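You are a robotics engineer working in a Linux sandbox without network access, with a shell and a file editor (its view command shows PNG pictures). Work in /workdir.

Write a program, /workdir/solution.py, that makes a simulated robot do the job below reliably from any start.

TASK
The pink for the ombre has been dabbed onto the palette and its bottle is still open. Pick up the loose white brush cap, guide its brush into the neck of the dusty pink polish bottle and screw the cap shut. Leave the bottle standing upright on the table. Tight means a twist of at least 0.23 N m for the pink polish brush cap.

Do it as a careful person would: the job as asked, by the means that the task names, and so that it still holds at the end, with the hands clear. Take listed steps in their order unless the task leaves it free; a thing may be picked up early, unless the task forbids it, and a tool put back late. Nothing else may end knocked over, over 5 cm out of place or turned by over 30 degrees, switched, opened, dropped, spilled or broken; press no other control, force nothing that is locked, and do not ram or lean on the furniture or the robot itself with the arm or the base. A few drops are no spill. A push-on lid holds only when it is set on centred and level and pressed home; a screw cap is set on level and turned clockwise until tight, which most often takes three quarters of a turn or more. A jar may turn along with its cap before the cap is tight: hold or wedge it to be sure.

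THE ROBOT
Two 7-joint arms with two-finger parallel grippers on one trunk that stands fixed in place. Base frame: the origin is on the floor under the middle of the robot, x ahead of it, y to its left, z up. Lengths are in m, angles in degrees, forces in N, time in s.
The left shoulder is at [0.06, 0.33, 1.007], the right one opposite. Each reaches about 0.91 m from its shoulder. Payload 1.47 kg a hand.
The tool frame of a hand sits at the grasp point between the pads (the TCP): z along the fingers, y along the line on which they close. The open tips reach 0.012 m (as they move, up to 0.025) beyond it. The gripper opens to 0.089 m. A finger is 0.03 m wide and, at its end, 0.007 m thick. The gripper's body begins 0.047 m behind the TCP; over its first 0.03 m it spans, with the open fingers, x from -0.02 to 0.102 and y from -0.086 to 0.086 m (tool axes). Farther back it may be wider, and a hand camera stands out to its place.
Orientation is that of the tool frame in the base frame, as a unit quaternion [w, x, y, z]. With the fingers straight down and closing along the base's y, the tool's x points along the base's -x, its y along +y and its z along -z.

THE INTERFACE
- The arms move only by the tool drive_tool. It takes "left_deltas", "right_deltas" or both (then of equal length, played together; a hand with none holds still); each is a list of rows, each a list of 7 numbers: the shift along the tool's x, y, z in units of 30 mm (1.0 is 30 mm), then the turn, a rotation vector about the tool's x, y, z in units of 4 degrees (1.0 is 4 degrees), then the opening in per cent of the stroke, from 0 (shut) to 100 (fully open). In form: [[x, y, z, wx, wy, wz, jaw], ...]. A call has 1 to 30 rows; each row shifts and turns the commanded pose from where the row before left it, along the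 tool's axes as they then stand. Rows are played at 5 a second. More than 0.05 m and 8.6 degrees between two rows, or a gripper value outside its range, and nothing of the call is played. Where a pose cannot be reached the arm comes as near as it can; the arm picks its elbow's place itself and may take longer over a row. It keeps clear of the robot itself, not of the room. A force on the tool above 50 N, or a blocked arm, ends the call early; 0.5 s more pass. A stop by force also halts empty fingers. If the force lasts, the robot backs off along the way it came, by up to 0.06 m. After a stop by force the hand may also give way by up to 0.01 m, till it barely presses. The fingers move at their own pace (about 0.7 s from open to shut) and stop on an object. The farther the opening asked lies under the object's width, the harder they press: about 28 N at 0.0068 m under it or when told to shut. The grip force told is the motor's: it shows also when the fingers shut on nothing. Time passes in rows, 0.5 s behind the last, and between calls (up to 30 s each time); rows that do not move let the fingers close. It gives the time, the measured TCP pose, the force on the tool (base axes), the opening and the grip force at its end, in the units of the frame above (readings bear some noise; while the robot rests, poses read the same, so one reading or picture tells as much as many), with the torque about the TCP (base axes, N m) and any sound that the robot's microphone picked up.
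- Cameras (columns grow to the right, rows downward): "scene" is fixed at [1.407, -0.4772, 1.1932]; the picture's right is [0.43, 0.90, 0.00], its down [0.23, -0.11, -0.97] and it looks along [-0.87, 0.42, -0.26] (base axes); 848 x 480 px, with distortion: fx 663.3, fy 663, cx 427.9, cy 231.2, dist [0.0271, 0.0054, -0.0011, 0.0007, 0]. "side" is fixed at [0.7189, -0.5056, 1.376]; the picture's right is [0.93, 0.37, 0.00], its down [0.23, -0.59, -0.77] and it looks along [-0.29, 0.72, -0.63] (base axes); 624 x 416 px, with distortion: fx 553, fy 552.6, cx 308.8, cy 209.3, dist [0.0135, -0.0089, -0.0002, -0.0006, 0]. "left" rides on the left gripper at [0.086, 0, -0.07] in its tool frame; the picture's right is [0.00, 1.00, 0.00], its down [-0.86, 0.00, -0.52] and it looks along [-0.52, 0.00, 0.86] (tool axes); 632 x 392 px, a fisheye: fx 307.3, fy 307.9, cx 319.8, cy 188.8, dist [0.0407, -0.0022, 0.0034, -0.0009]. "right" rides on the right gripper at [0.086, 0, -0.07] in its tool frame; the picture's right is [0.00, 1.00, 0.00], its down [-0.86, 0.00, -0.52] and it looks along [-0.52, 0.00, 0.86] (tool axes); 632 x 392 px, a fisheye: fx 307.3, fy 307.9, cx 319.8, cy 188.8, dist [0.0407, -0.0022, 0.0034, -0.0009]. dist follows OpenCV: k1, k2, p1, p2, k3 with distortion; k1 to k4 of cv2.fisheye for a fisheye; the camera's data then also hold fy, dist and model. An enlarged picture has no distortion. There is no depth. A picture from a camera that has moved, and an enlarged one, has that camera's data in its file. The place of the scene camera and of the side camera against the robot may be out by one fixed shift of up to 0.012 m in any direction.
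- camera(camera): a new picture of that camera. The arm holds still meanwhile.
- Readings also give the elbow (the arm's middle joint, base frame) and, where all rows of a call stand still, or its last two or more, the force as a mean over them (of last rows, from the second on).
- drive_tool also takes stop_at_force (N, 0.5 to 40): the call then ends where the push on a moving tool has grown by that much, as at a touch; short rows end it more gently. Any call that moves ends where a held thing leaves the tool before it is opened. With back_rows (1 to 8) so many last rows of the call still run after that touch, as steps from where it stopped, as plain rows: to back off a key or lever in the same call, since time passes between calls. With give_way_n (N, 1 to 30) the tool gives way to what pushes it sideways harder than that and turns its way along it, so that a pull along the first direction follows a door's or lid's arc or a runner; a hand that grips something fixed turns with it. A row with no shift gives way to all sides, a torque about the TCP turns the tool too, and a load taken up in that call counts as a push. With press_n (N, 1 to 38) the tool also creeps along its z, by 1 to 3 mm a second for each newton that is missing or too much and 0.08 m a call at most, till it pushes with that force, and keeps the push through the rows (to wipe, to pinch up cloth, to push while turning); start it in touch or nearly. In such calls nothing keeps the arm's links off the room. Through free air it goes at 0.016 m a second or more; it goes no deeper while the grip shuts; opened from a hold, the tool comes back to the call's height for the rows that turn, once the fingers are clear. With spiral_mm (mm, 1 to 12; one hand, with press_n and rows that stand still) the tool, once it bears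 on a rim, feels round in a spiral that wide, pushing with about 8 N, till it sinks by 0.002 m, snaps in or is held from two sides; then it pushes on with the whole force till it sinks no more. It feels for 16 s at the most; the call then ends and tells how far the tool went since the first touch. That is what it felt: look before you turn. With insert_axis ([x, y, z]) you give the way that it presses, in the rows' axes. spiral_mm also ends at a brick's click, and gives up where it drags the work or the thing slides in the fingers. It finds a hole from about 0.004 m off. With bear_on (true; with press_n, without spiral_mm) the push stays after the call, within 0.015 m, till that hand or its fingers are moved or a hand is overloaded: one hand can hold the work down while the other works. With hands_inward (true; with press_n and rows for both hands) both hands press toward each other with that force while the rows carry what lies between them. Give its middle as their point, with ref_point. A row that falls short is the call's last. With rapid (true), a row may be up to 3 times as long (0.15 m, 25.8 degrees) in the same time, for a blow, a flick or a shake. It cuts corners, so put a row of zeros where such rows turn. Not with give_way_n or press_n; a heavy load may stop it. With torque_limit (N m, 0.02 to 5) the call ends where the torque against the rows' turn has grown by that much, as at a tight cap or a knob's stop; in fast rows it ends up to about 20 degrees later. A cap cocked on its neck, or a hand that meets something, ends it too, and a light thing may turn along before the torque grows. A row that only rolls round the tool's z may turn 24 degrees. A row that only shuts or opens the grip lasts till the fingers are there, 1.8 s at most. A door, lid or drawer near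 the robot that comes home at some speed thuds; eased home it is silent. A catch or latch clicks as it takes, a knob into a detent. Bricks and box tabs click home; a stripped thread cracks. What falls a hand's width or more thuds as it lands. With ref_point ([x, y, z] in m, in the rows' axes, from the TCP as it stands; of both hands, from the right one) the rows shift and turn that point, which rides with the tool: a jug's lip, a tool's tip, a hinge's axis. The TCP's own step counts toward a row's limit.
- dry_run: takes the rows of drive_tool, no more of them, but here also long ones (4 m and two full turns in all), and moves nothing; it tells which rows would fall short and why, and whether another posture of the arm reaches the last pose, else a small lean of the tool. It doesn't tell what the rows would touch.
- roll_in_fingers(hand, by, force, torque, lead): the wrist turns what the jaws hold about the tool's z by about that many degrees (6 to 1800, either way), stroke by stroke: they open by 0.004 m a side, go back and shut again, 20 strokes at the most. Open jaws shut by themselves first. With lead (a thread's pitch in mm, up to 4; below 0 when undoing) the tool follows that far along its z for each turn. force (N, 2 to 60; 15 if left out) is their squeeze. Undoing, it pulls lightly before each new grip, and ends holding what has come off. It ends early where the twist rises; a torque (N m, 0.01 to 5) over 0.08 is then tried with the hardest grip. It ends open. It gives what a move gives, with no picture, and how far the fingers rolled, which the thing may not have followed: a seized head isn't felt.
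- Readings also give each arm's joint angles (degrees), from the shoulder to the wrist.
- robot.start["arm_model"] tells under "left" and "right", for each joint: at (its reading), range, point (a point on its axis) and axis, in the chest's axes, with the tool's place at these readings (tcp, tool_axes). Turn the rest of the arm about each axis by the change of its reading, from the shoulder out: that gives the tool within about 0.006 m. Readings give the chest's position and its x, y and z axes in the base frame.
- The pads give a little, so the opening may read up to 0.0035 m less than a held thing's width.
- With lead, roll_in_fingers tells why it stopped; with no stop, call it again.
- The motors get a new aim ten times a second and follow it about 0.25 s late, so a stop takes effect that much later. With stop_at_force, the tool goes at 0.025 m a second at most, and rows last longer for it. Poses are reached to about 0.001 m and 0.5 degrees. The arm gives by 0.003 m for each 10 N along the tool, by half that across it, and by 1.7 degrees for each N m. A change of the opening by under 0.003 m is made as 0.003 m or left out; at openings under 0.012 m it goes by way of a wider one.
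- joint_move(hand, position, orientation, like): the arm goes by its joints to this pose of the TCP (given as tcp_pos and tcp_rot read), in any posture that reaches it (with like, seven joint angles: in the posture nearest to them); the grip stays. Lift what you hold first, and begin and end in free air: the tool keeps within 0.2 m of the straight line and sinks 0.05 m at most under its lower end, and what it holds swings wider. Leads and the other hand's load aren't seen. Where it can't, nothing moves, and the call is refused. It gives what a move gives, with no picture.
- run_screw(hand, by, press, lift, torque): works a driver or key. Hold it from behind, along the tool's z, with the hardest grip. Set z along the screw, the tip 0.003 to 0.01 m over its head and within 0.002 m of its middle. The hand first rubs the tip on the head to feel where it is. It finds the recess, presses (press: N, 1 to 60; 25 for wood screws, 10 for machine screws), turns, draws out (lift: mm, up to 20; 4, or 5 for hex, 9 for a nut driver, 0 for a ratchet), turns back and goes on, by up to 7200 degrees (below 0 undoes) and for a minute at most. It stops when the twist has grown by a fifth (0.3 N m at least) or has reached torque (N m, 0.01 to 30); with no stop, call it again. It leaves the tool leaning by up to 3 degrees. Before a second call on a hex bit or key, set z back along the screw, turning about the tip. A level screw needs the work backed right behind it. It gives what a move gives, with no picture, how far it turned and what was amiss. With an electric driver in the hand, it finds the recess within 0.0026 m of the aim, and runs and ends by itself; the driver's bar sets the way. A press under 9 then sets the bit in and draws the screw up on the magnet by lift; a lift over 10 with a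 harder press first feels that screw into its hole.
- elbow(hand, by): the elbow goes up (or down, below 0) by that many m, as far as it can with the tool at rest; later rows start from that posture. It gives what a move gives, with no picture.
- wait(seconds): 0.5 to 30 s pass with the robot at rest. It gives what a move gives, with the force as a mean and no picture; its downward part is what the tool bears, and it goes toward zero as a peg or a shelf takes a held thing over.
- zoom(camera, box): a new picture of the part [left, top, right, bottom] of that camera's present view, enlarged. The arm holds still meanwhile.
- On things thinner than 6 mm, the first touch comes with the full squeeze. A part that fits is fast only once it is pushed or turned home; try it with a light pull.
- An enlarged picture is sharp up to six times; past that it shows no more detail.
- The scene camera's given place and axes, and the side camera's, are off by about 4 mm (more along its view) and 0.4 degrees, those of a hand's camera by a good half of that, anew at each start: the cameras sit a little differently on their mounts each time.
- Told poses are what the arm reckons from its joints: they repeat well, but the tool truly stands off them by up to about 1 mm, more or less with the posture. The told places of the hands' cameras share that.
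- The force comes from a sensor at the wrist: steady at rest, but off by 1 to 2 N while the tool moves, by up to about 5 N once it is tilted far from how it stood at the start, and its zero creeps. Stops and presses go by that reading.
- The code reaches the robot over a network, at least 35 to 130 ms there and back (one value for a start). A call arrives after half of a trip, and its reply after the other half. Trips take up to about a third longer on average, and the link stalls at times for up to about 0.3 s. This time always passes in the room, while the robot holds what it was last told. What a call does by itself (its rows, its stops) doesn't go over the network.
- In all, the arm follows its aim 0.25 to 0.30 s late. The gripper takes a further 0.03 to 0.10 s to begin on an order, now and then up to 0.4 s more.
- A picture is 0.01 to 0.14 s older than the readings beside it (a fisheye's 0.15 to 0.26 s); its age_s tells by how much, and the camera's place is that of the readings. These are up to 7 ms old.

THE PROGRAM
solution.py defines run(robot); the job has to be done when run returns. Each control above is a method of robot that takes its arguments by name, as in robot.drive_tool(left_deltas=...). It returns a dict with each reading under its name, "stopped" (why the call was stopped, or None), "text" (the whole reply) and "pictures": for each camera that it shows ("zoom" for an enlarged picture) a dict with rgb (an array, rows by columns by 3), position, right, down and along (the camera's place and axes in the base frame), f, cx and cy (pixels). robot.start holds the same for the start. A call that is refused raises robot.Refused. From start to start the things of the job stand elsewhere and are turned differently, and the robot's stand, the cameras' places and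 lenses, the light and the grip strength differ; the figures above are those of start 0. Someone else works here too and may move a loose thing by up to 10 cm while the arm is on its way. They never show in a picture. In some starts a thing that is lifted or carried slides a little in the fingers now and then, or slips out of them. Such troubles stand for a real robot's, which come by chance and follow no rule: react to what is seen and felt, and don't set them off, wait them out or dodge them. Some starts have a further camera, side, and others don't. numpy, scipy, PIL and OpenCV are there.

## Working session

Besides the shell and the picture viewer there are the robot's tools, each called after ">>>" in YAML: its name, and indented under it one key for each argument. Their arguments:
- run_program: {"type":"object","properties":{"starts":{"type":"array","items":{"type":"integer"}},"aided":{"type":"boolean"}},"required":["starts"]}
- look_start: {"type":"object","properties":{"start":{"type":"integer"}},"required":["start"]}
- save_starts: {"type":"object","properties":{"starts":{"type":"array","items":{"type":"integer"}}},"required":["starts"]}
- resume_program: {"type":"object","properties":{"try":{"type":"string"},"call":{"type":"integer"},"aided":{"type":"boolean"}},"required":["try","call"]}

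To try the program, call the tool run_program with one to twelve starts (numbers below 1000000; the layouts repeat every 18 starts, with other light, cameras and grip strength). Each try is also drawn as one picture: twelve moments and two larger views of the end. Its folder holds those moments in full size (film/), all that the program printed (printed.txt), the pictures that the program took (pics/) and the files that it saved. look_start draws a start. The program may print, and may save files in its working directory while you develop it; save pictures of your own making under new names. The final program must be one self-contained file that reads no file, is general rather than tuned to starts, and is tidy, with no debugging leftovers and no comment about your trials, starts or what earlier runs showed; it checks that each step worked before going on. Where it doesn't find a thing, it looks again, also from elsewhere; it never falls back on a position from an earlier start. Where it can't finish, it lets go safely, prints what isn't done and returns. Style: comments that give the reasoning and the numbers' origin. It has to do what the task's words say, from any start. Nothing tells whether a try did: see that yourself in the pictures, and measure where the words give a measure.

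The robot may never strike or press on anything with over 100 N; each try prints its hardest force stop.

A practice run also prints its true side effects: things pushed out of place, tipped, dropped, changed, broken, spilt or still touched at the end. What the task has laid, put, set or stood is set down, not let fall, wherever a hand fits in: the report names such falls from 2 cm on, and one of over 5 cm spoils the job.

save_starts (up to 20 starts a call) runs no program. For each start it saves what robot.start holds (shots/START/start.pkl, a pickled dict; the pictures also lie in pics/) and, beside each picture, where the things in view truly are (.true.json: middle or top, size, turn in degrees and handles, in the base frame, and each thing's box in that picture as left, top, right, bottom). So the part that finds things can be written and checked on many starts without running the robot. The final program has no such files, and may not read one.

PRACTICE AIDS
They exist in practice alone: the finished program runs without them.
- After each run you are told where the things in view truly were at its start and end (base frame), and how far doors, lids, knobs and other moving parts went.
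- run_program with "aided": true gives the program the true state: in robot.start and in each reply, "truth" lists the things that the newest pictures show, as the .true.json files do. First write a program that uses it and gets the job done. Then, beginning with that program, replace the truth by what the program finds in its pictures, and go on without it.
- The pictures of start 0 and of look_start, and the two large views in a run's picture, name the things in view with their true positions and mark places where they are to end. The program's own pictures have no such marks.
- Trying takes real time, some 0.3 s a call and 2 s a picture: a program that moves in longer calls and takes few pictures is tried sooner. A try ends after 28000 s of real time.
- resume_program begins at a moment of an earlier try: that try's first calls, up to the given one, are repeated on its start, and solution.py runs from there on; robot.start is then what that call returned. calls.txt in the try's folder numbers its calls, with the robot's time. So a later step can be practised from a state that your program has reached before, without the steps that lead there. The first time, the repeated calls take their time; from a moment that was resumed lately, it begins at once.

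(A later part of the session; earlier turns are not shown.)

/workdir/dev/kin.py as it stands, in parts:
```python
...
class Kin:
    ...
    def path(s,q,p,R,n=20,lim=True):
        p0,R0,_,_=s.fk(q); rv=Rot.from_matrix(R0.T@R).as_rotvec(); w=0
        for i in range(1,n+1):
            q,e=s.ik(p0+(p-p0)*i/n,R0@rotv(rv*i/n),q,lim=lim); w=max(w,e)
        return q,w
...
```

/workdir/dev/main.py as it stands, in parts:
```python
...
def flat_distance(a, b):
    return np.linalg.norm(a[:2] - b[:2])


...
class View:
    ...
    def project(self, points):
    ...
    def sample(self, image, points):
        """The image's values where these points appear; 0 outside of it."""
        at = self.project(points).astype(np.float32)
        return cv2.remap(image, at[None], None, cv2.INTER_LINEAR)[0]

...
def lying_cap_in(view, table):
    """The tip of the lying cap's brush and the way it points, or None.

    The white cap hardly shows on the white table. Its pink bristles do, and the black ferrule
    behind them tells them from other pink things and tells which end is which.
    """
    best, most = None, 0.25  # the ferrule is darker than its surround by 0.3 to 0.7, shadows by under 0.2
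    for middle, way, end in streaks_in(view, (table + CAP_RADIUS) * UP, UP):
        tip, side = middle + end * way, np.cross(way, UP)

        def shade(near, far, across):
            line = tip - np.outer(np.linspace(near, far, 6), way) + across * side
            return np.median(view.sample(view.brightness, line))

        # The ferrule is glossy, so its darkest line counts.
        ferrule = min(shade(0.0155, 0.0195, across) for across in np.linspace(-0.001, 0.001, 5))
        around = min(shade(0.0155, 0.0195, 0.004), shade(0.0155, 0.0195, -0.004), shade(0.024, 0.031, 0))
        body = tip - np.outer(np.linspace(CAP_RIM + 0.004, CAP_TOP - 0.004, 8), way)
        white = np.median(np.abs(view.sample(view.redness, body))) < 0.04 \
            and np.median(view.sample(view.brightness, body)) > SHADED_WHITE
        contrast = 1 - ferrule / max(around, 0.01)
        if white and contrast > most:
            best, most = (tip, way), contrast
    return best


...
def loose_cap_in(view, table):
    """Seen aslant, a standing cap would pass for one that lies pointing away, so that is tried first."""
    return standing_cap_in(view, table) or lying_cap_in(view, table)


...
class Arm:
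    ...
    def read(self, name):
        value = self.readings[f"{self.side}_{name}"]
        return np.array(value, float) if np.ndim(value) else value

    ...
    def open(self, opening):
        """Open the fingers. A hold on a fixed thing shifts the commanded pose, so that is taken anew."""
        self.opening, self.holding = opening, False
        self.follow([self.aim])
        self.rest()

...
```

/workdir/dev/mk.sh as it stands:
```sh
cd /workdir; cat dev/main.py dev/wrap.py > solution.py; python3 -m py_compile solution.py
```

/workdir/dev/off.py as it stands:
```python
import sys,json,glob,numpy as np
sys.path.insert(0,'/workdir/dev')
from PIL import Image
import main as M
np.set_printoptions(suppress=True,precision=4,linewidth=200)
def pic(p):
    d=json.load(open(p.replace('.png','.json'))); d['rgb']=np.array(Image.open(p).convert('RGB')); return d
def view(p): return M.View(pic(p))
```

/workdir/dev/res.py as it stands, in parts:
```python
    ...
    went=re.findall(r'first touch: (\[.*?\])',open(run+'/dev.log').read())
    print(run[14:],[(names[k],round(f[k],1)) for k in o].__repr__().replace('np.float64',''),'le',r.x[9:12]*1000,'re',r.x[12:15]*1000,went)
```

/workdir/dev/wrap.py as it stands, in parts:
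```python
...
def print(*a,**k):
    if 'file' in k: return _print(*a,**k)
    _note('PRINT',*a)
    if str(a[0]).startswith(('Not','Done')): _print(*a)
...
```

```bash
cd /workdir && grep -E '=====|^> grab_cap|^< grab_cap|lay_cap_handy|^> carry|^> search_cap|TROUBLE' runs/049_start130/dev.log | sed 's/np.float64//g; s/ foot .*//' | cut -c1-130 | tr '\n' ';' | sed 's/;====/\n====/g' | cut -c1-900; echo; sed -n '/PLACE (0.52/,$p' runs/049_start130/dev.log | sed -n '/TAKE/,$p' | grep -E 'cap_in -> \(|grab_cap|set_down|dry_run' | cut -c1-170 | head -40
```

```text
=========== PLACE (0.7, -0.27) -150;> search_cap
=========== TAKE;> search_cap;> grab_cap ('right', (88.5713667304384), 40, 1, 0, 0);< grab_cap True
=========== PLACE (0.56, -0.08) 10;> search_cap;> grab_cap ('right', (89.30081930868117), 90, 1, 0, 0);< grab_cap True
=========== TAKE;> search_cap;> lay_cap_handy 0;> grab_cap ('right', (12.805403174472278), 90, 1, (0.0), (-0.0));< grab_cap True;< lay_cap_handy True;> grab_cap ('right', (90.0), 40, 1, 0, 0);< grab_cap True
=========== PLACE ((0.6722544042085531), (0.06537857454099294)) -60;> search_cap
=========== TAKE;> search_cap;> grab_cap ('right', (89.78502453483873), 40, 1, 0, 0);< grab_cap True
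=========== PLACE (0.76, -0.12) 170;> search_cap;> grab_cap ('left', (-91.68431821400763), 55, -1, 0, 0);< grab_cap True
=========== TAKE;> search_cap;> lay_cap_handy 0;> grab_cap ('right', (-10.86705752301381), 70, -1, (0.0), (-0.0));< grab_cap True;< lay_cap_handy True;> grab_cap ('right', (90.00000000000001), 40, 1, 0, 0);< grab_cap True
=========== PLACE ((0.5672544042085531), (0.17537857454099293)) -90;> search_cap;> grab_cap ('left', (-90.53781053159399), 70, -1, 0, 0);< grab_cap True
=========== TAKE;> search_cap;> lay_cap_handy 0;> grab_cap ('right', (90.07694104367532), 70, -1, (-0.0), (-0.0));< grab_cap True;< lay_cap_handy True;> grab_cap ('right', (90.00000000000001), 40, 1, 0, 0);< grab_cap True
=========== PLACE (0.52, -0.25) -100;> search_cap;> grab_cap ('right', (89.3740246325855), 90, 1, 0, 0);< grab_cap True
=========== TAKE;> search_cap;> lay_cap_handy 0;> carry_bottle [0.5915 0.0056];> grab_cap ('right', (-51.43187692258704), 90, 1, (0.0), (-0.0));< grab_cap False;< lay_cap_handy False;> search_cap;> lay_cap_handy 0;> grab_cap ('right', (79.3161383356614), 90, -1, (-0.0), (-0.0));< grab_cap True;< lay_cap_handy True;> grab_cap ('right', (90.00000000000001), 40, 1, 0, 0);< grab_cap True;

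loose_cap_in -> (array([0.6153, 0.0622, 0.7723]), array([ 0.6234, -0.7819,  0.    ]))
  #598 dry_run 'every row is in reach'
> grab_cap ('right', np.float64(-51.43187692258704), 90, 1, np.float64(0.0), np.float64(-0.0))
< grab_cap False foot [0.5943 0.0065 0.7605]
loose_cap_in -> (array([ 0.5098, -0.3034,  0.7723]), array([-0.1854, -0.9827,  0.    ]))
  #690 dry_run 'every row is in reach'
> grab_cap ('right', np.float64(79.3161383356614), 90, -1, np.float64(-0.0), np.float64(-0.0))
loose_cap_in -> (array([ 0.5095, -0.3007,  0.7723]), array([-0.1665, -0.986 , -0.    ]))
loose_cap_in -> (array([ 0.5096, -0.3006,  0.7723]), array([-0.1681, -0.9858,  0.    ]))
< grab_cap True foot [0.5943 0.0065 0.7605]
  #698 dry_run 'every row is in reach'
> set_down right
< set_down None foot [0.5943 0.0065 0.7605]
  #709 dry_run 'every row is in reach'
> grab_cap ('right', np.float64(90.00000000000001), 40, 1, 0, 0)
loose_cap_in -> (array([ 0.6423, -0.0864,  0.7722]), array([ 0.0068,  1.    , -0.    ]))
loose_cap_in -> (array([ 0.6417, -0.0854,  0.7722]), array([ 0.003,  1.   , -0.   ]))
< grab_cap True foot [0.5947 0.0074 0.7604]
> set_down right
< set_down None foot [0.5947 0.0074 0.7604]
```

```bash
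cd /workdir && cat > /tmp/fp.py <<'E'
import sys; sys.path.insert(0,'/workdir/dev')
from off import *
from main import *
from PIL import ImageDraw
for p in sorted(glob.glob('/workdir/runs/049_start130/pics/*_zoom.png'))[-75:]:
    v=view(p); r=loose_cap_in(v,0.7605)
    if r and flat_distance(r[0],np.array([0.6153,0.0622]))<0.01:
        print(p,r,v.position); im=Image.open(p).convert('RGB'); d=ImageDraw.Draw(im)
        a,b=v.project([r[0],r[0]-0.06*r[1]]); d.ellipse([*(a-3),*(a+3)],outline='lime'); d.ellipse([*(b-3),*(b+3)],outline='cyan'); im.save('/tmp/m.png')
E
python3 /tmp/fp.py
```

```text
/workdir/runs/049_start130/pics/684_zoom.png (array([0.6153, 0.0622, 0.7723]), array([ 0.6234, -0.7819,  0.    ])) [0.571  0.0914 0.894 ]
```

View /tmp/m.png

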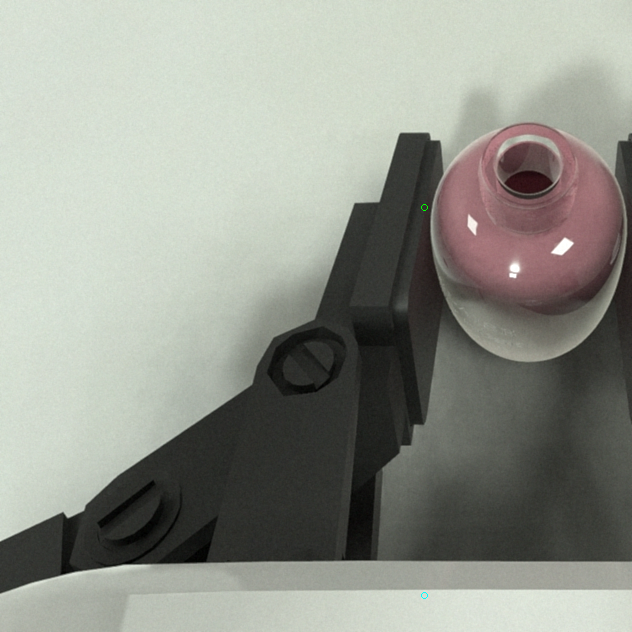

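```bash
cd /workdir && cat > /tmp/fp2.py <<'E'
import sys; sys.path.insert(0,'/workdir/dev')
from off import *
from main import *
from multiprocessing import Pool
def f(p):
    v=view(p); r=lying_cap_in(v,0.7603)
    if not r: return []
    tip,way=r
    b=np.median(v.sample(v.brightness,tip-np.outer(np.linspace(0.003,0.011,6),way)))
    return [(round(float(b),2),p[14:],tip)]
if __name__=='__main__':
    fs=sorted(glob.glob('/workdir/runs/0[2-4]*/pics/*_zoom.png'))
    with Pool(2) as P: R=sum(P.map(f,fs,chunksize=8),[])
    R.sort(key=lambda r:r[0]); print(len(fs),len(R))
    for r in R[:12]: print(*r)
    print(np.percentile([r[0] for r in R],[5,50,95]))
E
python3 /tmp/fp2.py
```

```text
2155 592
0.06 040_start101/pics/171_zoom.png [0.6576 0.0684 0.7721]
0.07 040_start206/pics/046_zoom.png [0.5812 0.0149 0.7721]
0.18 049_start130/pics/684_zoom.png [0.6153 0.0621 0.7721]
0.4 048_start129/pics/550_zoom.png [0.6473 0.0299 0.7721]
0.45 048_start129/pics/645_zoom.png [0.6381 0.0626 0.7721]
0.45 049_start130/pics/803_zoom.png [ 0.5095 -0.3008  0.7721]
0.46 038_start123/pics/062_zoom.png [ 0.76   -0.0243  0.7721]
0.46 040_start120/pics/071_zoom.png [ 0.6161 -0.0211  0.7721]
0.47 041_start129/pics/203_zoom.png [ 0.6714 -0.0409  0.7721]
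0.47 041_start129/pics/252_zoom.png [ 0.6712 -0.041   0.7721]
0.47 041_start129/pics/347_zoom.png [ 0.6716 -0.0409  0.7721]
0.47 042_start129/pics/209_zoom.png [ 0.671  -0.0409  0.7721]
[0.49 0.59 0.66]
```

```bash
cd /workdir && python3 - <<'E'
s=open('dev/main.py').read()
def rep(a,b):
    global s
    assert s.count(a)==1,(s.count(a),a)
    s=s.replace(a,b)
rep('''        if white and contrast > most:
''','''        lit = shade(0.003, 0.011, 0) > 0.28  # bristles read 0.4 or more, a pad's pink sheen under 0.2
        if white and lit and contrast > most:
''')
open('dev/main.py','w').write(s)
E
cat > dev/final.sh <<'E'
cd /workdir; grep -vE '^\s*print\("(rim depth|twist|total)"' dev/main.py > solution.py; python3 -m py_compile solution.py
E
sh dev/final.sh
grep -n 'print(' solution.py; python3 -m pyflakes solution.py 2>&1 | head; awk 'length>120{print FILENAME": "FNR": "length}' solution.py; wc -l solution.py; grep -n -iE 'start [0-9]|trial|run [0-9]|truth|open\(' solution.py | grep -v '\.open(\|def open'; sed -n '/^def lying_cap_in/,/^def held_brush_in/p;/def lay_cap_handy/,/def roll_hand/p' solution.py
```

```text
1200:        print("Not done:", trouble)
1202:        print("Done: the cap is tight and the bottle stands upright.")
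python3.13: No module named pyflakes
1202 solution.py
def lying_cap_in(view, table):
    """The tip of the lying cap's brush and the way it points, or None.

    The white cap hardly shows on the white table. Its pink bristles do, and the black ferrule
    behind them tells them from other pink things and tells which end is which.
    """
    best, most = None, 0.25  # the ferrule is darker than its surround by 0.3 to 0.7, shadows by under 0.2
    for middle, way, end in streaks_in(view, (table + CAP_RADIUS) * UP, UP):
        tip, side = middle + end * way, np.cross(way, UP)

        def shade(near, far, across):
            line = tip - np.outer(np.linspace(near, far, 6), way) + across * side
            return np.median(view.sample(view.brightness, line))

        # The ferrule is glossy, so its darkest line counts.
        ferrule = min(shade(0.0155, 0.0195, across) for across in np.linspace(-0.001, 0.001, 5))
        around = min(shade(0.0155, 0.0195, 0.004), shade(0.0155, 0.0195, -0.004), shade(0.024, 0.031, 0))
        body = tip - np.outer(np.linspace(CAP_RIM + 0.004, CAP_TOP - 0.004, 8), way)
        white = np.median(np.abs(view.sample(view.redness, body))) < 0.04 \
            and np.median(view.sample(view.brightness, body)) > SHADED_WHITE
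        contrast = 1 - ferrule / max(around, 0.01)
        lit = shade(0.003, 0.011, 0) > 0.28  # bristles read 0.4 or more, a pad's pink sheen under 0.2
        if white and lit and contrast > most:
            best, most = (tip, way), contrast
    return best


def standing_cap_in(view, table):
    """The same for a cap that has landed on its closed end: under the bristles, a white rim round a dark bore."""
    for pixels in view.pink_blobs():
        points = view.on_plane(pixels, (table + CAP_TOP - BRISTLES / 2) * UP, UP)
        tip = points.mean(axis=0) + BRISTLES / 2 * UP
        rim, bore = (view.sample(view.brightness, tip - CAP_RIM * UP + circle(radius, 36))
                     for radius in (0.0095, 0.005))
        white = np.percentile(rim, 25)  # the brush hides a part of it
        # The bore has 0.4 to 0.7 of the rim's brightness; under other pink things it is 0.8 or more.
        if np.ptp(points, axis=0).max() < 2 * BRISTLES and white > SHADED_WHITE and np.median(bore) < 0.75 * white:
            return tip, UP
    return None


def loose_cap_in(view, table):
    """Seen aslant, a standing cap would pass for one that lies pointing away, so that is tried first."""
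    return standing_cap_in(view, table) or lying_cap_in(view, table)


def held_brush_in(view, tip, way):
    def lay_cap_handy(self, failures):
        """Bring an awkwardly lying cap to the laying place, brush to the left. Tells whether it was moved."""
        room = 0.045 if self.cap_stands() else 0.075  # for the fingers' tips, or for their links
        if flat_distance(self.cap_middle(), self.foot) < room:
            y = self.cap_middle()[1]  # along the table's edge, never toward it
            self.hold_bottle(np.array([self.foot[0], y + np.copysign(0.1, self.foot[1] + 0.01 - y)]))
        self.leave_bottle()
        self.park(self.left)
        self.park(self.right)
        choices = list(islice(self.tipping_grasps() if self.cap_stands() else self.laying_grasps(), failures + 1))
        if not choices:
            raise Trouble("the brush cap lies out of reach")
        grasp, final = choices[-1]
        # Past a straight wrist the arm may arrive in another posture than foreseen, so ask again.
        moved = self.grab_cap(grasp) and grasp.arm.reaches(*self.laying_poses(grasp, final))
        if moved:
            for pose in self.laying_poses(grasp, final):
                grasp.arm.go(*pose, step=0.02, turn=6)
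            way = grasp.sense * level(final)
            self.cap = self.laying_place() + CAP_RADIUS * UP + self.CAP_GRIP * way, way
        if grasp.arm.holding:
            self.set_down(grasp.arm)
        self.park(grasp.arm)
        return moved

    def set_down(self, arm):
        """Lower what a hand holds till it touches, let go and raise the hand."""
        for _ in range(2):  # the force reads a little off in motion, so the first stop may be false
            if arm.pose[0][2] > self.table + 0.032:  # at rest, any grasp has the TCP under that
                arm.feel(np.append(arm.aim[0][:2], self.table + 0.02))
        arm.open(arm.read("gripper_width") + 0.0125)
        arm.shift(0.1 * UP)

    def take_cap(self):
        """Get the cap into the right hand with its brush hanging down, and the bottle into the left."""
        right, failures = self.right, 0
        for _ in range(10):
            self.cap = self.cap or self.search_cap()
            grasp = self.hanging_grasp()
            if failures >= 2 or grasp is None:
                failures = 0 if self.lay_cap_handy(failures // 2) else failures + 1
                continue
            self.hold_bottle()
            if not self.grab_cap(grasp):
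                failures += 1
                continue
            position, rotation = right.pose
            way = level(heading_of(rotation[:, 2]))
            self.brush = (self.cap_middle() + self.CAP_GRIP * way - position) @ rotation * [1, 0, 1], way @ rotation
            right.shift(0.035 * UP, step=0.012)
            self.roll_hand(camera_up=False)
            return
        raise Trouble("the right hand did not get hold of the cap")

    def roll_hand(self, camera_up):
```

>>> run_program:
  starts: [136,137,138,139,140,141,142,143,144,145,146,147]

```text
start 136: the program ran to its end; ended at 213 s after 178 calls; force stops 0; side effects: none; picture: runs/050_start136/film.png
truly, at the start (base frame, m): pink polish bottle middle [0.479, -0.019, 0.787], turned 126.0 degrees; red nail tip middle [0.725, 0.194, 0.79], turned -170.0 degrees; tip stand middle [0.73, 0.195, 0.775], turned -170.0 degrees; dotting tool middle [0.673, 0.34, 0.764], turned 179.0 degrees; pink polish brush cap middle [0.66, -0.215, 0.772], turned 90.0 degrees; liner brush middle [0.69, 0.345, 0.764], turned -178.0 degrees; bare nail tip middle [0.795, 0.2, 0.79], turned 175.0 degrees; ombre sponge middle [0.72, -0.225, 0.768]; tip stand middle [0.8, 0.2, 0.775], turned 175.0 degrees
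truly, at the end (base frame, m): pink polish bottle middle [0.479, -0.019, 0.787], turned 127.0 degrees; ombre sponge middle [0.72, -0.225, 0.768]; acrylic palette middle [0.75, -0.096, 0.764], turned -82.0 degrees; pink polish brush cap middle [0.479, -0.019, 0.803], turned -6.0 degrees; top gel brush cap middle [0.875, -0.205, 0.803], turned -82.0 degrees; top gel bottle middle [0.875, -0.205, 0.787], turned -82.0 degrees; base gel brush cap middle [0.925, -0.135, 0.803], turned -102.0 degrees; base gel bottle middle [0.925, -0.135, 0.787], turned -102.0 degrees; filter drawer middle [0.808, -0.42, 0.802], slid to -0.0 (shut 0.0, open 0.132); bare nail tip middle [0.912, -0.033, 0.801], turned 175.0 degrees; pleated filter middle [0.823, -0.42, 0.806], turned -90.0 degrees; tip stand middle [0.918, -0.033, 0.785], turned 175.0 degrees; bare nail tip middle [0.912, 0.001, 0.801], turned -177.0 degrees; dust collector middle [0.835, -0.42, 0.793], turned -90.0 degrees; red nail tip middle [0.725, 0.194, 0.79], turned -170.0 degrees; tip stand middle [0.918, 0.001, 0.785], turned -177.0 degrees
truly, parts that move: long timer button slides from 0 (shut) to 3 (open) mm: -0 at the start, -0 to -0 on the way, -0 at the end; medium timer button slides from 0 (shut) to 3 (open) mm: -0 at the start, -0 to -0 on the way, -0 at the end; short timer button slides from 0 (shut) to 3 (open) mm: -0 at the start, -0 to -0 on the way, -0 at the end; dryer fan turns from 0 (shut) to 360 (open) degrees: 0 at the start, 0 to 0 on the way, 0 at the end; dryer button slides from 0 (shut) to 3 (open) mm: -0 at the start, -0 to -0 on the way, -0 at the end; filter drawer slides from 0 (shut) to 132 (open) mm: -0 at the start, -0 to -0 on the way, -0 at the end; pump dish slides from 0 (shut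) to 6 (open) mm: -0 at the start, -0 to -0 on the way, -0 at the end; collector switch slides from 0 (shut) to 16 (open) mm: 0 at the start, 0 to 0 on the way, 0 at the end
Done: the cap is tight and the bottle stands upright.

start 137: the program ran to its end; ended at 242 s after 210 calls; force stops 0; side effects: none; picture: runs/050_start137/film.png
truly, at the start (base frame, m): pink polish bottle middle [0.695, 0.155, 0.787], turned 135.0 degrees; dotting tool middle [0.723, 0.39, 0.764], turned 179.0 degrees; red nail tip middle [0.775, 0.244, 0.79], turned -170.0 degrees; liner brush middle [0.74, 0.395, 0.764], turned -178.0 degrees; tip stand middle [0.78, 0.245, 0.775], turned -170.0 degrees; bare nail tip middle [0.845, 0.25, 0.79], turned 175.0 degrees
truly, at the end (base frame, m): pink polish bottle middle [0.695, 0.154, 0.787], turned 141.0 degrees; ombre sponge middle [0.77, -0.175, 0.768]; pink polish brush cap middle [0.695, 0.154, 0.803], turned 14.0 degrees; acrylic palette middle [0.8, -0.046, 0.764], turned -82.0 degrees; red nail tip middle [0.775, 0.244, 0.79], turned -170.0 degrees; dotting tool middle [0.723, 0.39, 0.764], turned 179.0 degrees; tip stand middle [0.78, 0.245, 0.775], turned -170.0 degrees; liner brush middle [0.74, 0.395, 0.764], turned -178.0 degrees; bare nail tip middle [0.845, 0.25, 0.79], turned 175.0 degrees; top gel bottle middle [0.925, -0.155, 0.787], turned -82.0 degrees; tip stand middle [0.85, 0.25, 0.775], turned 175.0 degrees; base gel brush cap middle [0.975, -0.085, 0.803], turned -102.0 degrees; filter drawer middle [0.858, -0.37, 0.802], slid to -0.0 (shut 0.0, open 0.132); base gel bottle middle [0.975, -0.085, 0.787], turned -102.0 degrees; bare nail tip middle [0.962, 0.017, 0.801],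 turned 175.0 degrees; pleated filter middle [0.873, -0.37, 0.806], turned -90.0 degrees
truly, parts that move: filter drawer slides from 0 (shut) to 132 (open) mm: -0 at the start, -0 to -0 on the way, -0 at the end; pump dish slides from 0 (shut) to 6 (open) mm: -0 at the start, -0 to -0 on the way, -0 at the end
Done: the cap is tight and the bottle stands upright.

start 138: the program ran to its end; ended at 277 s after 229 calls; force stops 0; side effects: none; picture: runs/050_start138/film.png
truly, at the start (base frame, m): pink polish bottle middle [0.697, 0.242, 0.787], turned -66.0 degrees; dotting tool middle [0.722, 0.39, 0.764], turned 179.0 degrees; red nail tip middle [0.775, 0.244, 0.79], turned -170.0 degrees; liner brush middle [0.74, 0.395, 0.764], turned -178.0 degrees; tip stand middle [0.78, 0.245, 0.775], turned -170.0 degrees; pink polish brush cap middle [0.71, -0.165, 0.772], turned 90.0 degrees; bare nail tip middle [0.844, 0.25, 0.79], turned 175.0 degrees; tip stand middle [0.85, 0.25, 0.775], turned 175.0 degrees; ombre sponge middle [0.77, -0.175, 0.768]; acrylic palette middle [0.8, -0.046, 0.764], turned -82.0 degrees
truly, at the end (base frame, m): pink polish bottle middle [0.696, 0.245, 0.787], turned -62.0 degrees; ombre sponge middle [0.77, -0.175, 0.768]; pink polish brush cap middle [0.696, 0.245, 0.803], turned 23.0 degrees; acrylic palette middle [0.8, -0.046, 0.764], turned -82.0 degrees; dotting tool middle [0.722, 0.39, 0.764], turned 179.0 degrees; liner brush middle [0.74, 0.395, 0.764], turned -178.0 degrees; red nail tip middle [0.775, 0.244, 0.79], turned -170.0 degrees; tip stand middle [0.78, 0.245, 0.775], turned -170.0 degrees; top gel brush cap middle [0.925, -0.155, 0.803], turned -82.0 degrees; top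 gel bottle middle [0.925, -0.155, 0.787], turned -82.0 degrees; bare nail tip middle [0.844, 0.25, 0.79], turned 175.0 degrees; base gel brush cap middle [0.975, -0.085, 0.803], turned -102.0 degrees; tip stand middle [0.85, 0.25, 0.775], turned 175.0 degrees; filter drawer middle [0.858, -0.37, 0.802], slid to -0.0 (shut 0.0, open 0.132); base gel bottle middle [0.975, -0.085, 0.787], turned -102.0 degrees; pump head middle [0.985, -0.205, 0.807], turned -90.0 degrees
truly, parts that move: long timer button slides from 0 (shut) to 3 (open) mm: -0 at the start, -0 to -0 on the way, -0 at the end; medium timer button slides from 0 (shut) to 3 (open) mm: -0 at the start, -0 to -0 on the way, -0 at the end; short timer button slides from 0 (shut) to 3 (open) mm: -0 at the start, -0 to -0 on the way, -0 at the end; dryer fan turns from 0 (shut) to 360 (open) degrees: 0 at the start, 0 to 0 on the way, 0 at the end; filter drawer slides from 0 (shut) to 132 (open) mm: -0 at the start, -0 to -0 on the way, -0 at the end; pump dish slides from 0 (shut) to 6 (open) mm: -0 at the start, -0 to -0 on the way, -0 at the end
Done: the cap is tight and the bottle stands upright.

start 139: the program ran to its end; ended at 248 s after 204 calls; force stops 0; side effects: none; picture: runs/050_start139/film.png
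truly, at the start (base frame, m): pink polish bottle middle [0.78, 0.192, 0.787], turned 169.0 degrees; pink polish brush cap middle [0.71, -0.115, 0.772], turned 90.0 degrees; ombre sponge middle [0.77, -0.125, 0.768]; acrylic palette middle [0.8, 0.004, 0.764], turned -82.0 degrees
truly, at the end (base frame, m): pink polish bottle middle [0.781, 0.191, 0.787], turned 158.0 degrees; ombre sponge middle [0.77, -0.125, 0.768]; red nail tip middle [0.775, 0.294, 0.79], turned -170.0 degrees; pink polish brush cap middle [0.781, 0.191, 0.803], turned 8.0 degrees; tip stand middle [0.78, 0.295, 0.775], turned -170.0 degrees; dotting tool middle [0.723, 0.44, 0.764], turned 179.0 degrees; acrylic palette middle [0.8, 0.004, 0.764], turned -82.0 degrees; bare nail tip middle [0.845, 0.3, 0.79], turned 175.0 degrees; liner brush middle [0.74, 0.445, 0.764], turned -178.0 degrees; tip stand middle [0.85, 0.3, 0.775], turned 175.0 degrees; top gel brush cap middle [0.925, -0.105, 0.803], turned -82.0 degrees; top gel bottle middle [0.925, -0.105, 0.787], turned -82.0 degrees; long timer button middle [0.94, 0.41, 0.865], slid to -0.0 (shut 0.0, open 0.003); filter drawer middle [0.858, -0.32, 0.802], slid to -0.0 (shut 0.0, open 0.132); pleated filter middle [0.873, -0.32, 0.806], turned -90.0 degrees; gel pot lid middle [0.95, 0.29, 0.785], turned -80.0 degrees
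truly, parts that move: long timer button slides from 0 (shut) to 3 (open) mm: -0 at the start, -0 to -0 on the way, -0 at the end; medium timer button slides from 0 (shut) to 3 (open) mm: -0 at the start, -0 to -0 on the way, -0 at the end; short timer button slides from 0 (shut) to 3 (open) mm: -0 at the start, -0 to -0 on the way, -0 at the end; filter drawer slides from 0 (shut) to 132 (open) mm: -0 at the start, -0 to -0 on the way, -0 at the end; pump dish slides from 0 (shut) to 6 (open) mm: -0 at the start, -0 to -0 on the way, -0 at the end
Done: the cap is tight and the bottle stands upright.

start 140: the program ran to its end; ended at 662 s after 550 calls; force stops 0; side effects: none; picture: runs/050_start140/film.png
truly, at the start (base frame, m): pink polish bottle middle [0.669, 0.042, 0.787], turned -155.0 degrees; pink polish brush cap middle [0.76, -0.115, 0.772], turned 90.0 degrees; ombre sponge middle [0.82, -0.125, 0.768]
truly, at the end (base frame, m): pink polish bottle middle [0.671, 0.044, 0.787], turned -145.0 degrees; pink polish brush cap middle [0.671, 0.044, 0.803], turned -55.0 degrees; ombre sponge middle [0.82, -0.125, 0.768]; acrylic palette middle [0.85, 0.004, 0.764], turned -82.0 degrees; red nail tip middle [0.825, 0.294, 0.79], turned -170.0 degrees; tip stand middle [0.83, 0.295, 0.775], turned -170.0 degrees; top gel brush cap middle [0.975, -0.105, 0.803], turned -82.0 degrees; filter drawer middle [0.908, -0.32, 0.802], slid to -0.0 (shut 0.0, open 0.132); top gel bottle middle [0.975, -0.105, 0.787], turned -82.0 degrees; pleated filter middle [0.923, -0.32, 0.806], turned -90.0 degrees; bare nail tip middle [0.894, 0.3, 0.79], turned 175.0 degrees; dotting tool middle [0.772, 0.44, 0.764], turned 179.0 degrees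; tip stand middle [0.9, 0.3, 0.775], turned 175.0 degrees; liner brush middle [0.79, 0.445, 0.764], turned -178.0 degrees; dust collector middle [0.935, -0.32, 0.793], turned -90.0 degrees; base gel brush cap middle [1.025, -0.035, 0.803], turned -102.0 degrees
truly, parts that move: filter drawer slides from 0 (shut) to 132 (open) mm: -0 at the start, -0 to -0 on the way, -0 at the end
Done: the cap is tight and the bottle stands upright.

start 141: the program ran to its end; ended at 211 s after 179 calls; force stops 0; side effects: none; picture: runs/050_start141/film.png
truly, at the start (base frame, m): pink polish bottle middle [0.527, -0.02, 0.787], turned 48.0 degrees; pink polish brush cap middle [0.71, -0.165, 0.772], turned 90.0 degrees
truly, at the end (base frame, m): pink polish bottle middle [0.528, -0.019, 0.787], turned 50.0 degrees; ombre sponge middle [0.77, -0.175, 0.768]; pink polish brush cap middle [0.528, -0.019, 0.803], turned -4.0 degrees; acrylic palette middle [0.8, -0.046, 0.764], turned -82.0 degrees; top gel brush cap middle [0.925, -0.155, 0.803], turned -82.0 degrees; top gel bottle middle [0.925, -0.155, 0.787], turned -82.0 degrees; filter drawer middle [0.858, -0.37, 0.802], slid to -0.0 (shut 0.0, open 0.132); pleated filter middle [0.873, -0.37, 0.806], turned -90.0 degrees; dust collector middle [0.885, -0.37, 0.793], turned -90.0 degrees; base gel brush cap middle [0.975, -0.085, 0.803], turned -102.0 degrees; red nail tip middle [0.775, 0.244, 0.79], turned -170.0 degrees; base gel bottle middle [0.975, -0.085, 0.787], turned -102.0 degrees; tip stand middle [0.78, 0.245, 0.775], turned -170.0 degrees; bare nail tip middle [0.962, 0.017, 0.801], turned 175.0 degrees; purple gel nail tip middle [0.769, -0.524, 0.79], turned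 170.0 degrees; tip stand middle [0.968, 0.017, 0.785], turned 175.0 degrees
truly, parts that move: long timer button slides from 0 (shut) to 3 (open) mm: -0 at the start, -0 to -0 on the way, -0 at the end; medium timer button slides from 0 (shut) to 3 (open) mm: -0 at the start, -0 to -0 on the way, -0 at the end; short timer button slides from 0 (shut) to 3 (open) mm: -0 at the start, -0 to -0 on the way, -0 at the end; dryer fan turns from 0 (shut) to 360 (open) degrees: 0 at the start, 0 to 0 on the way, 0 at the end; filter drawer slides from 0 (shut) to 132 (open) mm: -0 at the start, -0 to -0 on the way, -0 at the end; collector switch slides from 0 (shut) to 16 (open) mm: 0 at the start, 0 to 0 on the way, 0 at the end; pump dish slides from 0 (shut) to 6 (open) mm: -0 at the start, -0 to -0 on the way, -0 at the end
Done: the cap is tight and the bottle stands upright.

start 142: the program ran to its end; ended at 219 s after 200 calls; force stops 0; side effects: none; picture: runs/050_start142/film.png
truly, at the start (base frame, m): pink polish bottle middle [0.612, -0.051, 0.787], turned -53.0 degrees; pink polish brush cap middle [0.76, -0.165, 0.772], turned 90.0 degrees
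truly, at the end (base frame, m): pink polish bottle middle [0.609, -0.053, 0.787], turned -49.0 degrees; pink polish brush cap middle [0.609, -0.053, 0.803], turned -5.0 degrees; ombre sponge middle [0.82, -0.175, 0.768]; acrylic palette middle [0.85, -0.046, 0.764], turned -82.0 degrees; filter drawer middle [0.908, -0.37, 0.802], slid to -0.0 (shut 0.0, open 0.132); pleated filter middle [0.923, -0.37, 0.806], turned -90.0 degrees; top gel brush cap middle [0.975, -0.155, 0.803], turned -82.0 degrees; red nail tip middle [0.825, 0.244, 0.79], turned -170.0 degrees; top gel bottle middle [0.975, -0.155, 0.787], turned -82.0 degrees; dust collector middle [0.935, -0.37, 0.793], turned -90.0 degrees; tip stand middle [0.83, 0.245, 0.775], turned -170.0 degrees; purple gel nail tip middle [0.819, -0.524, 0.79], turned 170.0 degrees; tip stand middle [0.825, -0.525, 0.775], turned 170.0 degrees; base gel brush cap middle [1.025, -0.085, 0.803], turned -102.0 degrees; bare nail tip middle [0.895, 0.25, 0.79], turned 175.0 degrees; dotting tool middle [0.773, 0.39, 0.764], turned 179.0 degrees
truly, parts that move: filter drawer slides from 0 (shut) to 132 (open) mm: -0 at the start, -0 to -0 on the way, -0 at the end; pump dish slides from 0 (shut) to 6 (open) mm: -0 at the start, -0 to -0 on the way, -0 at the end
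Done: the cap is tight and the bottle stands upright.

start 143: the program ran to its end; ended at 206 s after 189 calls; force stops 0; side effects: none; picture: runs/050_start143/film.png
truly, at the start (base frame, m): pink polish bottle middle [0.555, 0.033, 0.787], turned 107.0 degrees; pink polish brush cap middle [0.71, -0.215, 0.772], turned 90.0 degrees; red nail tip middle [0.775, 0.194, 0.79], turned -170.0 degrees; tip stand middle [0.78, 0.195, 0.775], turned -170.0 degrees; dotting tool middle [0.723, 0.34, 0.764], turned 179.0 degrees; liner brush middle [0.74, 0.345, 0.764], turned -178.0 degrees
truly, at the end (base frame, m): pink polish bottle middle [0.556, 0.035, 0.787], turned 103.0 degrees; pink polish brush cap middle [0.556, 0.035, 0.803], turned -3.0 degrees; acrylic palette middle [0.8, -0.096, 0.764], turned -82.0 degrees; ombre sponge middle [0.77, -0.225, 0.768]; top gel brush cap middle [0.925, -0.205, 0.803], turned -82.0 degrees; top gel bottle middle [0.925, -0.205, 0.787], turned -82.0 degrees; red nail tip middle [0.775, 0.194, 0.79], turned -170.0 degrees; base gel brush cap middle [0.975, -0.135, 0.803], turned -102.0 degrees; dotting tool middle [0.723, 0.34, 0.764], turned 179.0 degrees; bare nail tip middle [0.962, -0.033, 0.801], turned 175.0 degrees; tip stand middle [0.78, 0.195, 0.775], turned -170.0 degrees; base gel bottle middle [0.975, -0.135, 0.787], turned -102.0 degrees; bare nail tip middle [0.962, 0.001, 0.801], turned -177.0 degrees; tip stand middle [0.968, -0.033, 0.785], turned 175.0 degrees; liner brush middle [0.74, 0.345, 0.764], turned -178.0 degrees; tip stand middle [0.968, 0.001, 0.785], turned -177.0 degrees
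truly, parts that move: long timer button slides from 0 (shut) to 3 (open) mm: -0 at the start, -0 to -0 on the way, -0 at the end; medium timer button slides from 0 (shut) to 3 (open) mm: -0 at the start, -0 to -0 on the way, -0 at the end; dryer fan turns from 0 (shut) to 360 (open) degrees: 0 at the start, 0 to 0 on the way, 0 at the end; short timer button slides from 0 (shut) to 3 (open) mm: -0 at the start, -0 to -0 on the way, -0 at the end; dryer button slides from 0 (shut) to 3 (open) mm: -0 at the start, -0 to -0 on the way, -0 at the end; filter drawer slides from 0 (shut) to 132 (open) mm: -0 at the start, -0 to -0 on the way, -0 at the end; collector switch slides from 0 (shut) to 16 (open) mm: 0 at the start, 0 to 0 on the way, 0 at the end
Done: the cap is tight and the bottle stands upright.

start 144: the program ran to its end; ended at 213 s after 179 calls; force stops 0; side effects: none; picture: runs/050_start144/film.png
truly, at the start (base frame, m): pink polish bottle middle [0.561, 0.102, 0.787], turned 25.0 degrees; pink polish brush cap middle [0.71, -0.165, 0.772], turned 90.0 degrees; red nail tip middle [0.775, 0.244, 0.79], turned -170.0 degrees; ombre sponge middle [0.77, -0.175, 0.768]; tip stand middle [0.78, 0.245, 0.775], turned -170.0 degrees; dotting tool middle [0.723, 0.39, 0.764], turned 179.0 degrees
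truly, at the end (base frame, m): pink polish bottle middle [0.561, 0.101, 0.787], turned 28.0 degrees; pink polish brush cap middle [0.561, 0.101, 0.803], turned 6.0 degrees; acrylic palette middle [0.8, -0.046, 0.764], turned -82.0 degrees; ombre sponge middle [0.77, -0.175, 0.768]; top gel brush cap middle [0.925, -0.155, 0.803], turned -82.0 degrees; red nail tip middle [0.775, 0.244, 0.79], turned -170.0 degrees; bare nail tip middle [0.962, 0.017, 0.801], turned 175.0 degrees; base gel brush cap middle [0.975, -0.085, 0.803], turned -102.0 degrees; bare nail tip middle [0.962, 0.051, 0.801], turned -177.0 degrees; dotting tool middle [0.723, 0.39, 0.764], turned 179.0 degrees; tip stand middle [0.78, 0.245, 0.775], turned -170.0 degrees; tip stand middle [0.968, 0.017, 0.785], turned 175.0 degrees; base gel bottle middle [0.975, -0.085, 0.787], turned -102.0 degrees; tip stand middle [0.968, 0.051, 0.785], turned -177.0 degrees; bare nail tip middle [0.962, 0.085, 0.801], turned -179.0 degrees; liner brush middle [0.74, 0.395, 0.764], turned -178.0 degrees
truly, parts that move: long timer button slides from 0 (shut) to 3 (open) mm: -0 at the start, -0 to -0 on the way, -0 at the end; medium timer button slides from 0 (shut) to 3 (open) mm: -0 at the start, -0 to -0 on the way, -0 at the end; short timer button slides from 0 (shut) to 3 (open) mm: -0 at the start, -0 to -0 on the way, -0 at the end; filter drawer slides from 0 (shut) to 132 (open) mm: -0 at the start, -0 to -0 on the way, -0 at the end; pump dish slides from 0 (shut) to 6 (open) mm: -0 at the start, -0 to -0 on the way, -0 at the end
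Done: the cap is tight and the bottle stands upright.

start 145: the program ran to its end; ended at 243 s after 198 calls; force stops 0; side effects: none; picture: runs/050_start145/film.png
truly, at the start (base frame, m): pink polish bottle middle [0.674, 0.062, 0.787], turned 91.0 degrees; pink polish brush cap middle [0.71, -0.165, 0.772], turned 90.0 degrees; red nail tip middle [0.775, 0.244, 0.79], turned -170.0 degrees; tip stand middle [0.78, 0.245, 0.775], turned -170.0 degrees; dotting tool middle [0.723, 0.39, 0.764], turned 179.0 degrees; ombre sponge middle [0.77, -0.175, 0.768]
truly, at the end (base frame, m): pink polish bottle middle [0.672, 0.061, 0.787], turned 90.0 degrees; pink polish brush cap middle [0.672, 0.061, 0.803], turned 3.0 degrees; ombre sponge middle [0.77, -0.175, 0.768]; acrylic palette middle [0.8, -0.046, 0.764], turned -82.0 degrees; red nail tip middle [0.775, 0.244, 0.79], turned -170.0 degrees; tip stand middle [0.78, 0.245, 0.775], turned -170.0 degrees; top gel brush cap middle [0.925, -0.155, 0.803], turned -82.0 degrees; dotting tool middle [0.723, 0.39, 0.764], turned 179.0 degrees; top gel bottle middle [0.925, -0.155, 0.787], turned -82.0 degrees; liner brush middle [0.74, 0.395, 0.764], turned -178.0 degrees; bare nail tip middle [0.845, 0.25, 0.79], turned 175.0 degrees; tip stand middle [0.85, 0.25, 0.775], turned 175.0 degrees; base gel brush cap middle [0.975, -0.085, 0.803], turned -102.0 degrees; filter drawer middle [0.858, -0.37, 0.802], slid to -0.0 (shut 0.0, open 0.132); base gel bottle middle [0.975, -0.085, 0.787], turned -102.0 degrees; pleated filter middle [0.873, -0.37, 0.806], turned -90.0 degrees
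truly, parts that move: medium timer button slides from 0 (shut) to 3 (open) mm: -0 at the start, -0 to -0 on the way, -0 at the end; short timer button slides from 0 (shut) to 3 (open) mm: -0 at the start, -0 to -0 on the way, -0 at the end; filter drawer slides from 0 (shut) to 132 (open) mm: -0 at the start, -0 to -0 on the way, -0 at the end
Done: the cap is tight and the bottle stands upright.

start 146: the program ran to its end; ended at 256 s after 216 calls; force stops 0; side effects: none; picture: runs/050_start146/film.png
truly, at the start (base frame, m): pink polish bottle middle [0.809, 0.013, 0.787], turned 57.0 degrees; pink polish brush cap middle [0.66, -0.215, 0.772], turned 90.0 degrees; ombre sponge middle [0.72, -0.225, 0.768]; red nail tip middle [0.725, 0.194, 0.79], turned -170.0 degrees; tip stand middle [0.73, 0.195, 0.775], turned -170.0 degrees; acrylic palette middle [0.75, -0.096, 0.764], turned -82.0 degrees; dotting tool middle [0.673, 0.34, 0.764], turned 179.0 degrees; liner brush middle [0.69, 0.345, 0.764], turned -178.0 degrees; bare nail tip middle [0.795, 0.2, 0.79], turned 175.0 degrees
truly, at the end (base frame, m): pink polish bottle middle [0.808, 0.017, 0.787], turned 38.0 degrees; red nail tip middle [0.725, 0.194, 0.79], turned -170.0 degrees; tip stand middle [0.73, 0.195, 0.775], turned -170.0 degrees; bare nail tip middle [0.795, 0.2, 0.79], turned 175.0 degrees; acrylic palette middle [0.75, -0.096, 0.764], turned -82.0 degrees; ombre sponge middle [0.72, -0.225, 0.768]; tip stand middle [0.8, 0.2, 0.775], turned 175.0 degrees; pink polish brush cap middle [0.808, 0.017, 0.803], turned -15.0 degrees; gel pot lid middle [0.9, 0.19, 0.785], turned -80.0 degrees; long timer button middle [0.89, 0.31, 0.865], slid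 to -0.0 (shut 0.0, open 0.003); ombre nail tip middle [0.913, 0.102, 0.801], turned -176.0 degrees; dotting tool middle [0.673, 0.34, 0.764], turned 179.0 degrees; sweater gel pot middle [0.9, 0.19, 0.774], turned -80.0 degrees; top gel brush cap middle [0.875, -0.205, 0.803], turned -82.0 degrees; liner brush middle [0.69, 0.345, 0.764], turned -178.0 degrees; bare nail tip middle [0.912, 0.069, 0.801], turned 178.0 degrees
truly, parts that move: long timer button slides from 0 (shut) to 3 (open) mm: -0 at the start, -0 to -0 on the way, -0 at the end; medium timer button slides from 0 (shut) to 3 (open) mm: -0 at the start, -0 to -0 on the way, -0 at the end; short timer button slides from 0 (shut) to 3 (open) mm: -0 at the start, -0 to -0 on the way, -0 at the end; dryer fan turns from 0 (shut) to 360 (open) degrees: 0 at the start, 0 to 0 on the way, 0 at the end; dryer button slides from 0 (shut) to 3 (open) mm: -0 at the start, -0 to -0 on the way, -0 at the end; filter drawer slides from 0 (shut) to 132 (open) mm: -0 at the start, -0 to -0 on the way, -0 at the end; pump dish slides from 0 (shut) to 6 (open) mm: -0 at the start, -0 to -0 on the way, -0 at the end
Done: the cap is tight and the bottle stands upright.

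start 147: the program ran to its end; ended at 251 s after 201 calls; force stops 0; side effects: none; picture: runs/050_start147/film.png
truly, at the start (base frame, m): pink polish bottle middle [0.695, 0.074, 0.787], turned -100.0 degrees; pink polish brush cap middle [0.71, -0.115, 0.772], turned 90.0 degrees
truly, at the end (base frame, m): pink polish bottle middle [0.695, 0.075, 0.787], turned -105.0 degrees; ombre sponge middle [0.77, -0.125, 0.768]; pink polish brush cap middle [0.695, 0.075, 0.803], turned 7.0 degrees; acrylic palette middle [0.8, 0.004, 0.764], turned -82.0 degrees; red nail tip middle [0.775, 0.294, 0.79], turned -170.0 degrees; tip stand middle [0.78, 0.295, 0.775], turned -170.0 degrees; top gel brush cap middle [0.925, -0.105, 0.803], turned -82.0 degrees; top gel bottle middle [0.925, -0.105, 0.787], turned -82.0 degrees; bare nail tip middle [0.845, 0.3, 0.79], turned 175.0 degrees; filter drawer middle [0.858, -0.32, 0.802], slid to -0.0 (shut 0.0, open 0.132); dotting tool middle [0.723, 0.44, 0.764], turned 179.0 degrees; pleated filter middle [0.873, -0.32, 0.806], turned -90.0 degrees; tip stand middle [0.85, 0.3, 0.775], turned 175.0 degrees; liner brush middle [0.74, 0.445, 0.764], turned -178.0 degrees; base gel brush cap middle [0.975, -0.035, 0.803], turned -102.0 degrees; dust collector middle [0.885, -0.32, 0.793], turned -90.0 degrees
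truly, parts that move: long timer button slides from 0 (shut) to 3 (open) mm: -0 at the start, -0 to -0 on the way, -0 at the end; medium timer button slides from 0 (shut) to 3 (open) mm: -0 at the start, -0 to -0 on the way, -0 at the end; short timer button slides from 0 (shut) to 3 (open) mm: -0 at the start, -0 to -0 on the way, -0 at the end; filter drawer slides from 0 (shut) to 132 (open) mm: -0 at the start, -0 to -0 on the way, -0 at the end; pump dish slides from 0 (shut) to 6 (open) mm: -0 at the start, -0 to -0 on the way, -0 at the end
Done: the cap is tight and the bottle stands upright.
```

```bash
cd /workdir && cp solution.py dev/solution_050.py; ls runs/050_start140; python3 - <<'E'
from PIL import Image, ImageDraw
import glob
W=Image.new('RGB',(4*424,3*240))
for i,r in enumerate(sorted(glob.glob('/workdir/runs/050_*'))):
    f=sorted(glob.glob(r+'/film/*.png'))[-1]; im=Image.open(f).convert('RGB').resize((424,240)); ImageDraw.Draw(im).text((4,4),r[-3:],fill='yellow'); W.paste(im,(i%4*424,i//4*240))
W.save('/tmp/m.png')
E
for s in 136 137 138 139 140 141 142 143 144 145 146 147; do echo $s $(grep -c joint_move runs/050_start$s/calls.txt) $(grep -c zoom runs/050_start$s/calls.txt) $(grep -c dry_run runs/050_start$s/calls.txt); done
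```

```text
calls.txt
film
film.png
pics
printed.txt
solution.py
136 3 14 1
137 3 22 1
138 3 22 1
139 3 16 1
140 28 63 16
141 3 14 1
142 4 17 2
143 3 14 1
144 3 14 1
145 3 16 1
146 3 16 1
147 3 16 1
```

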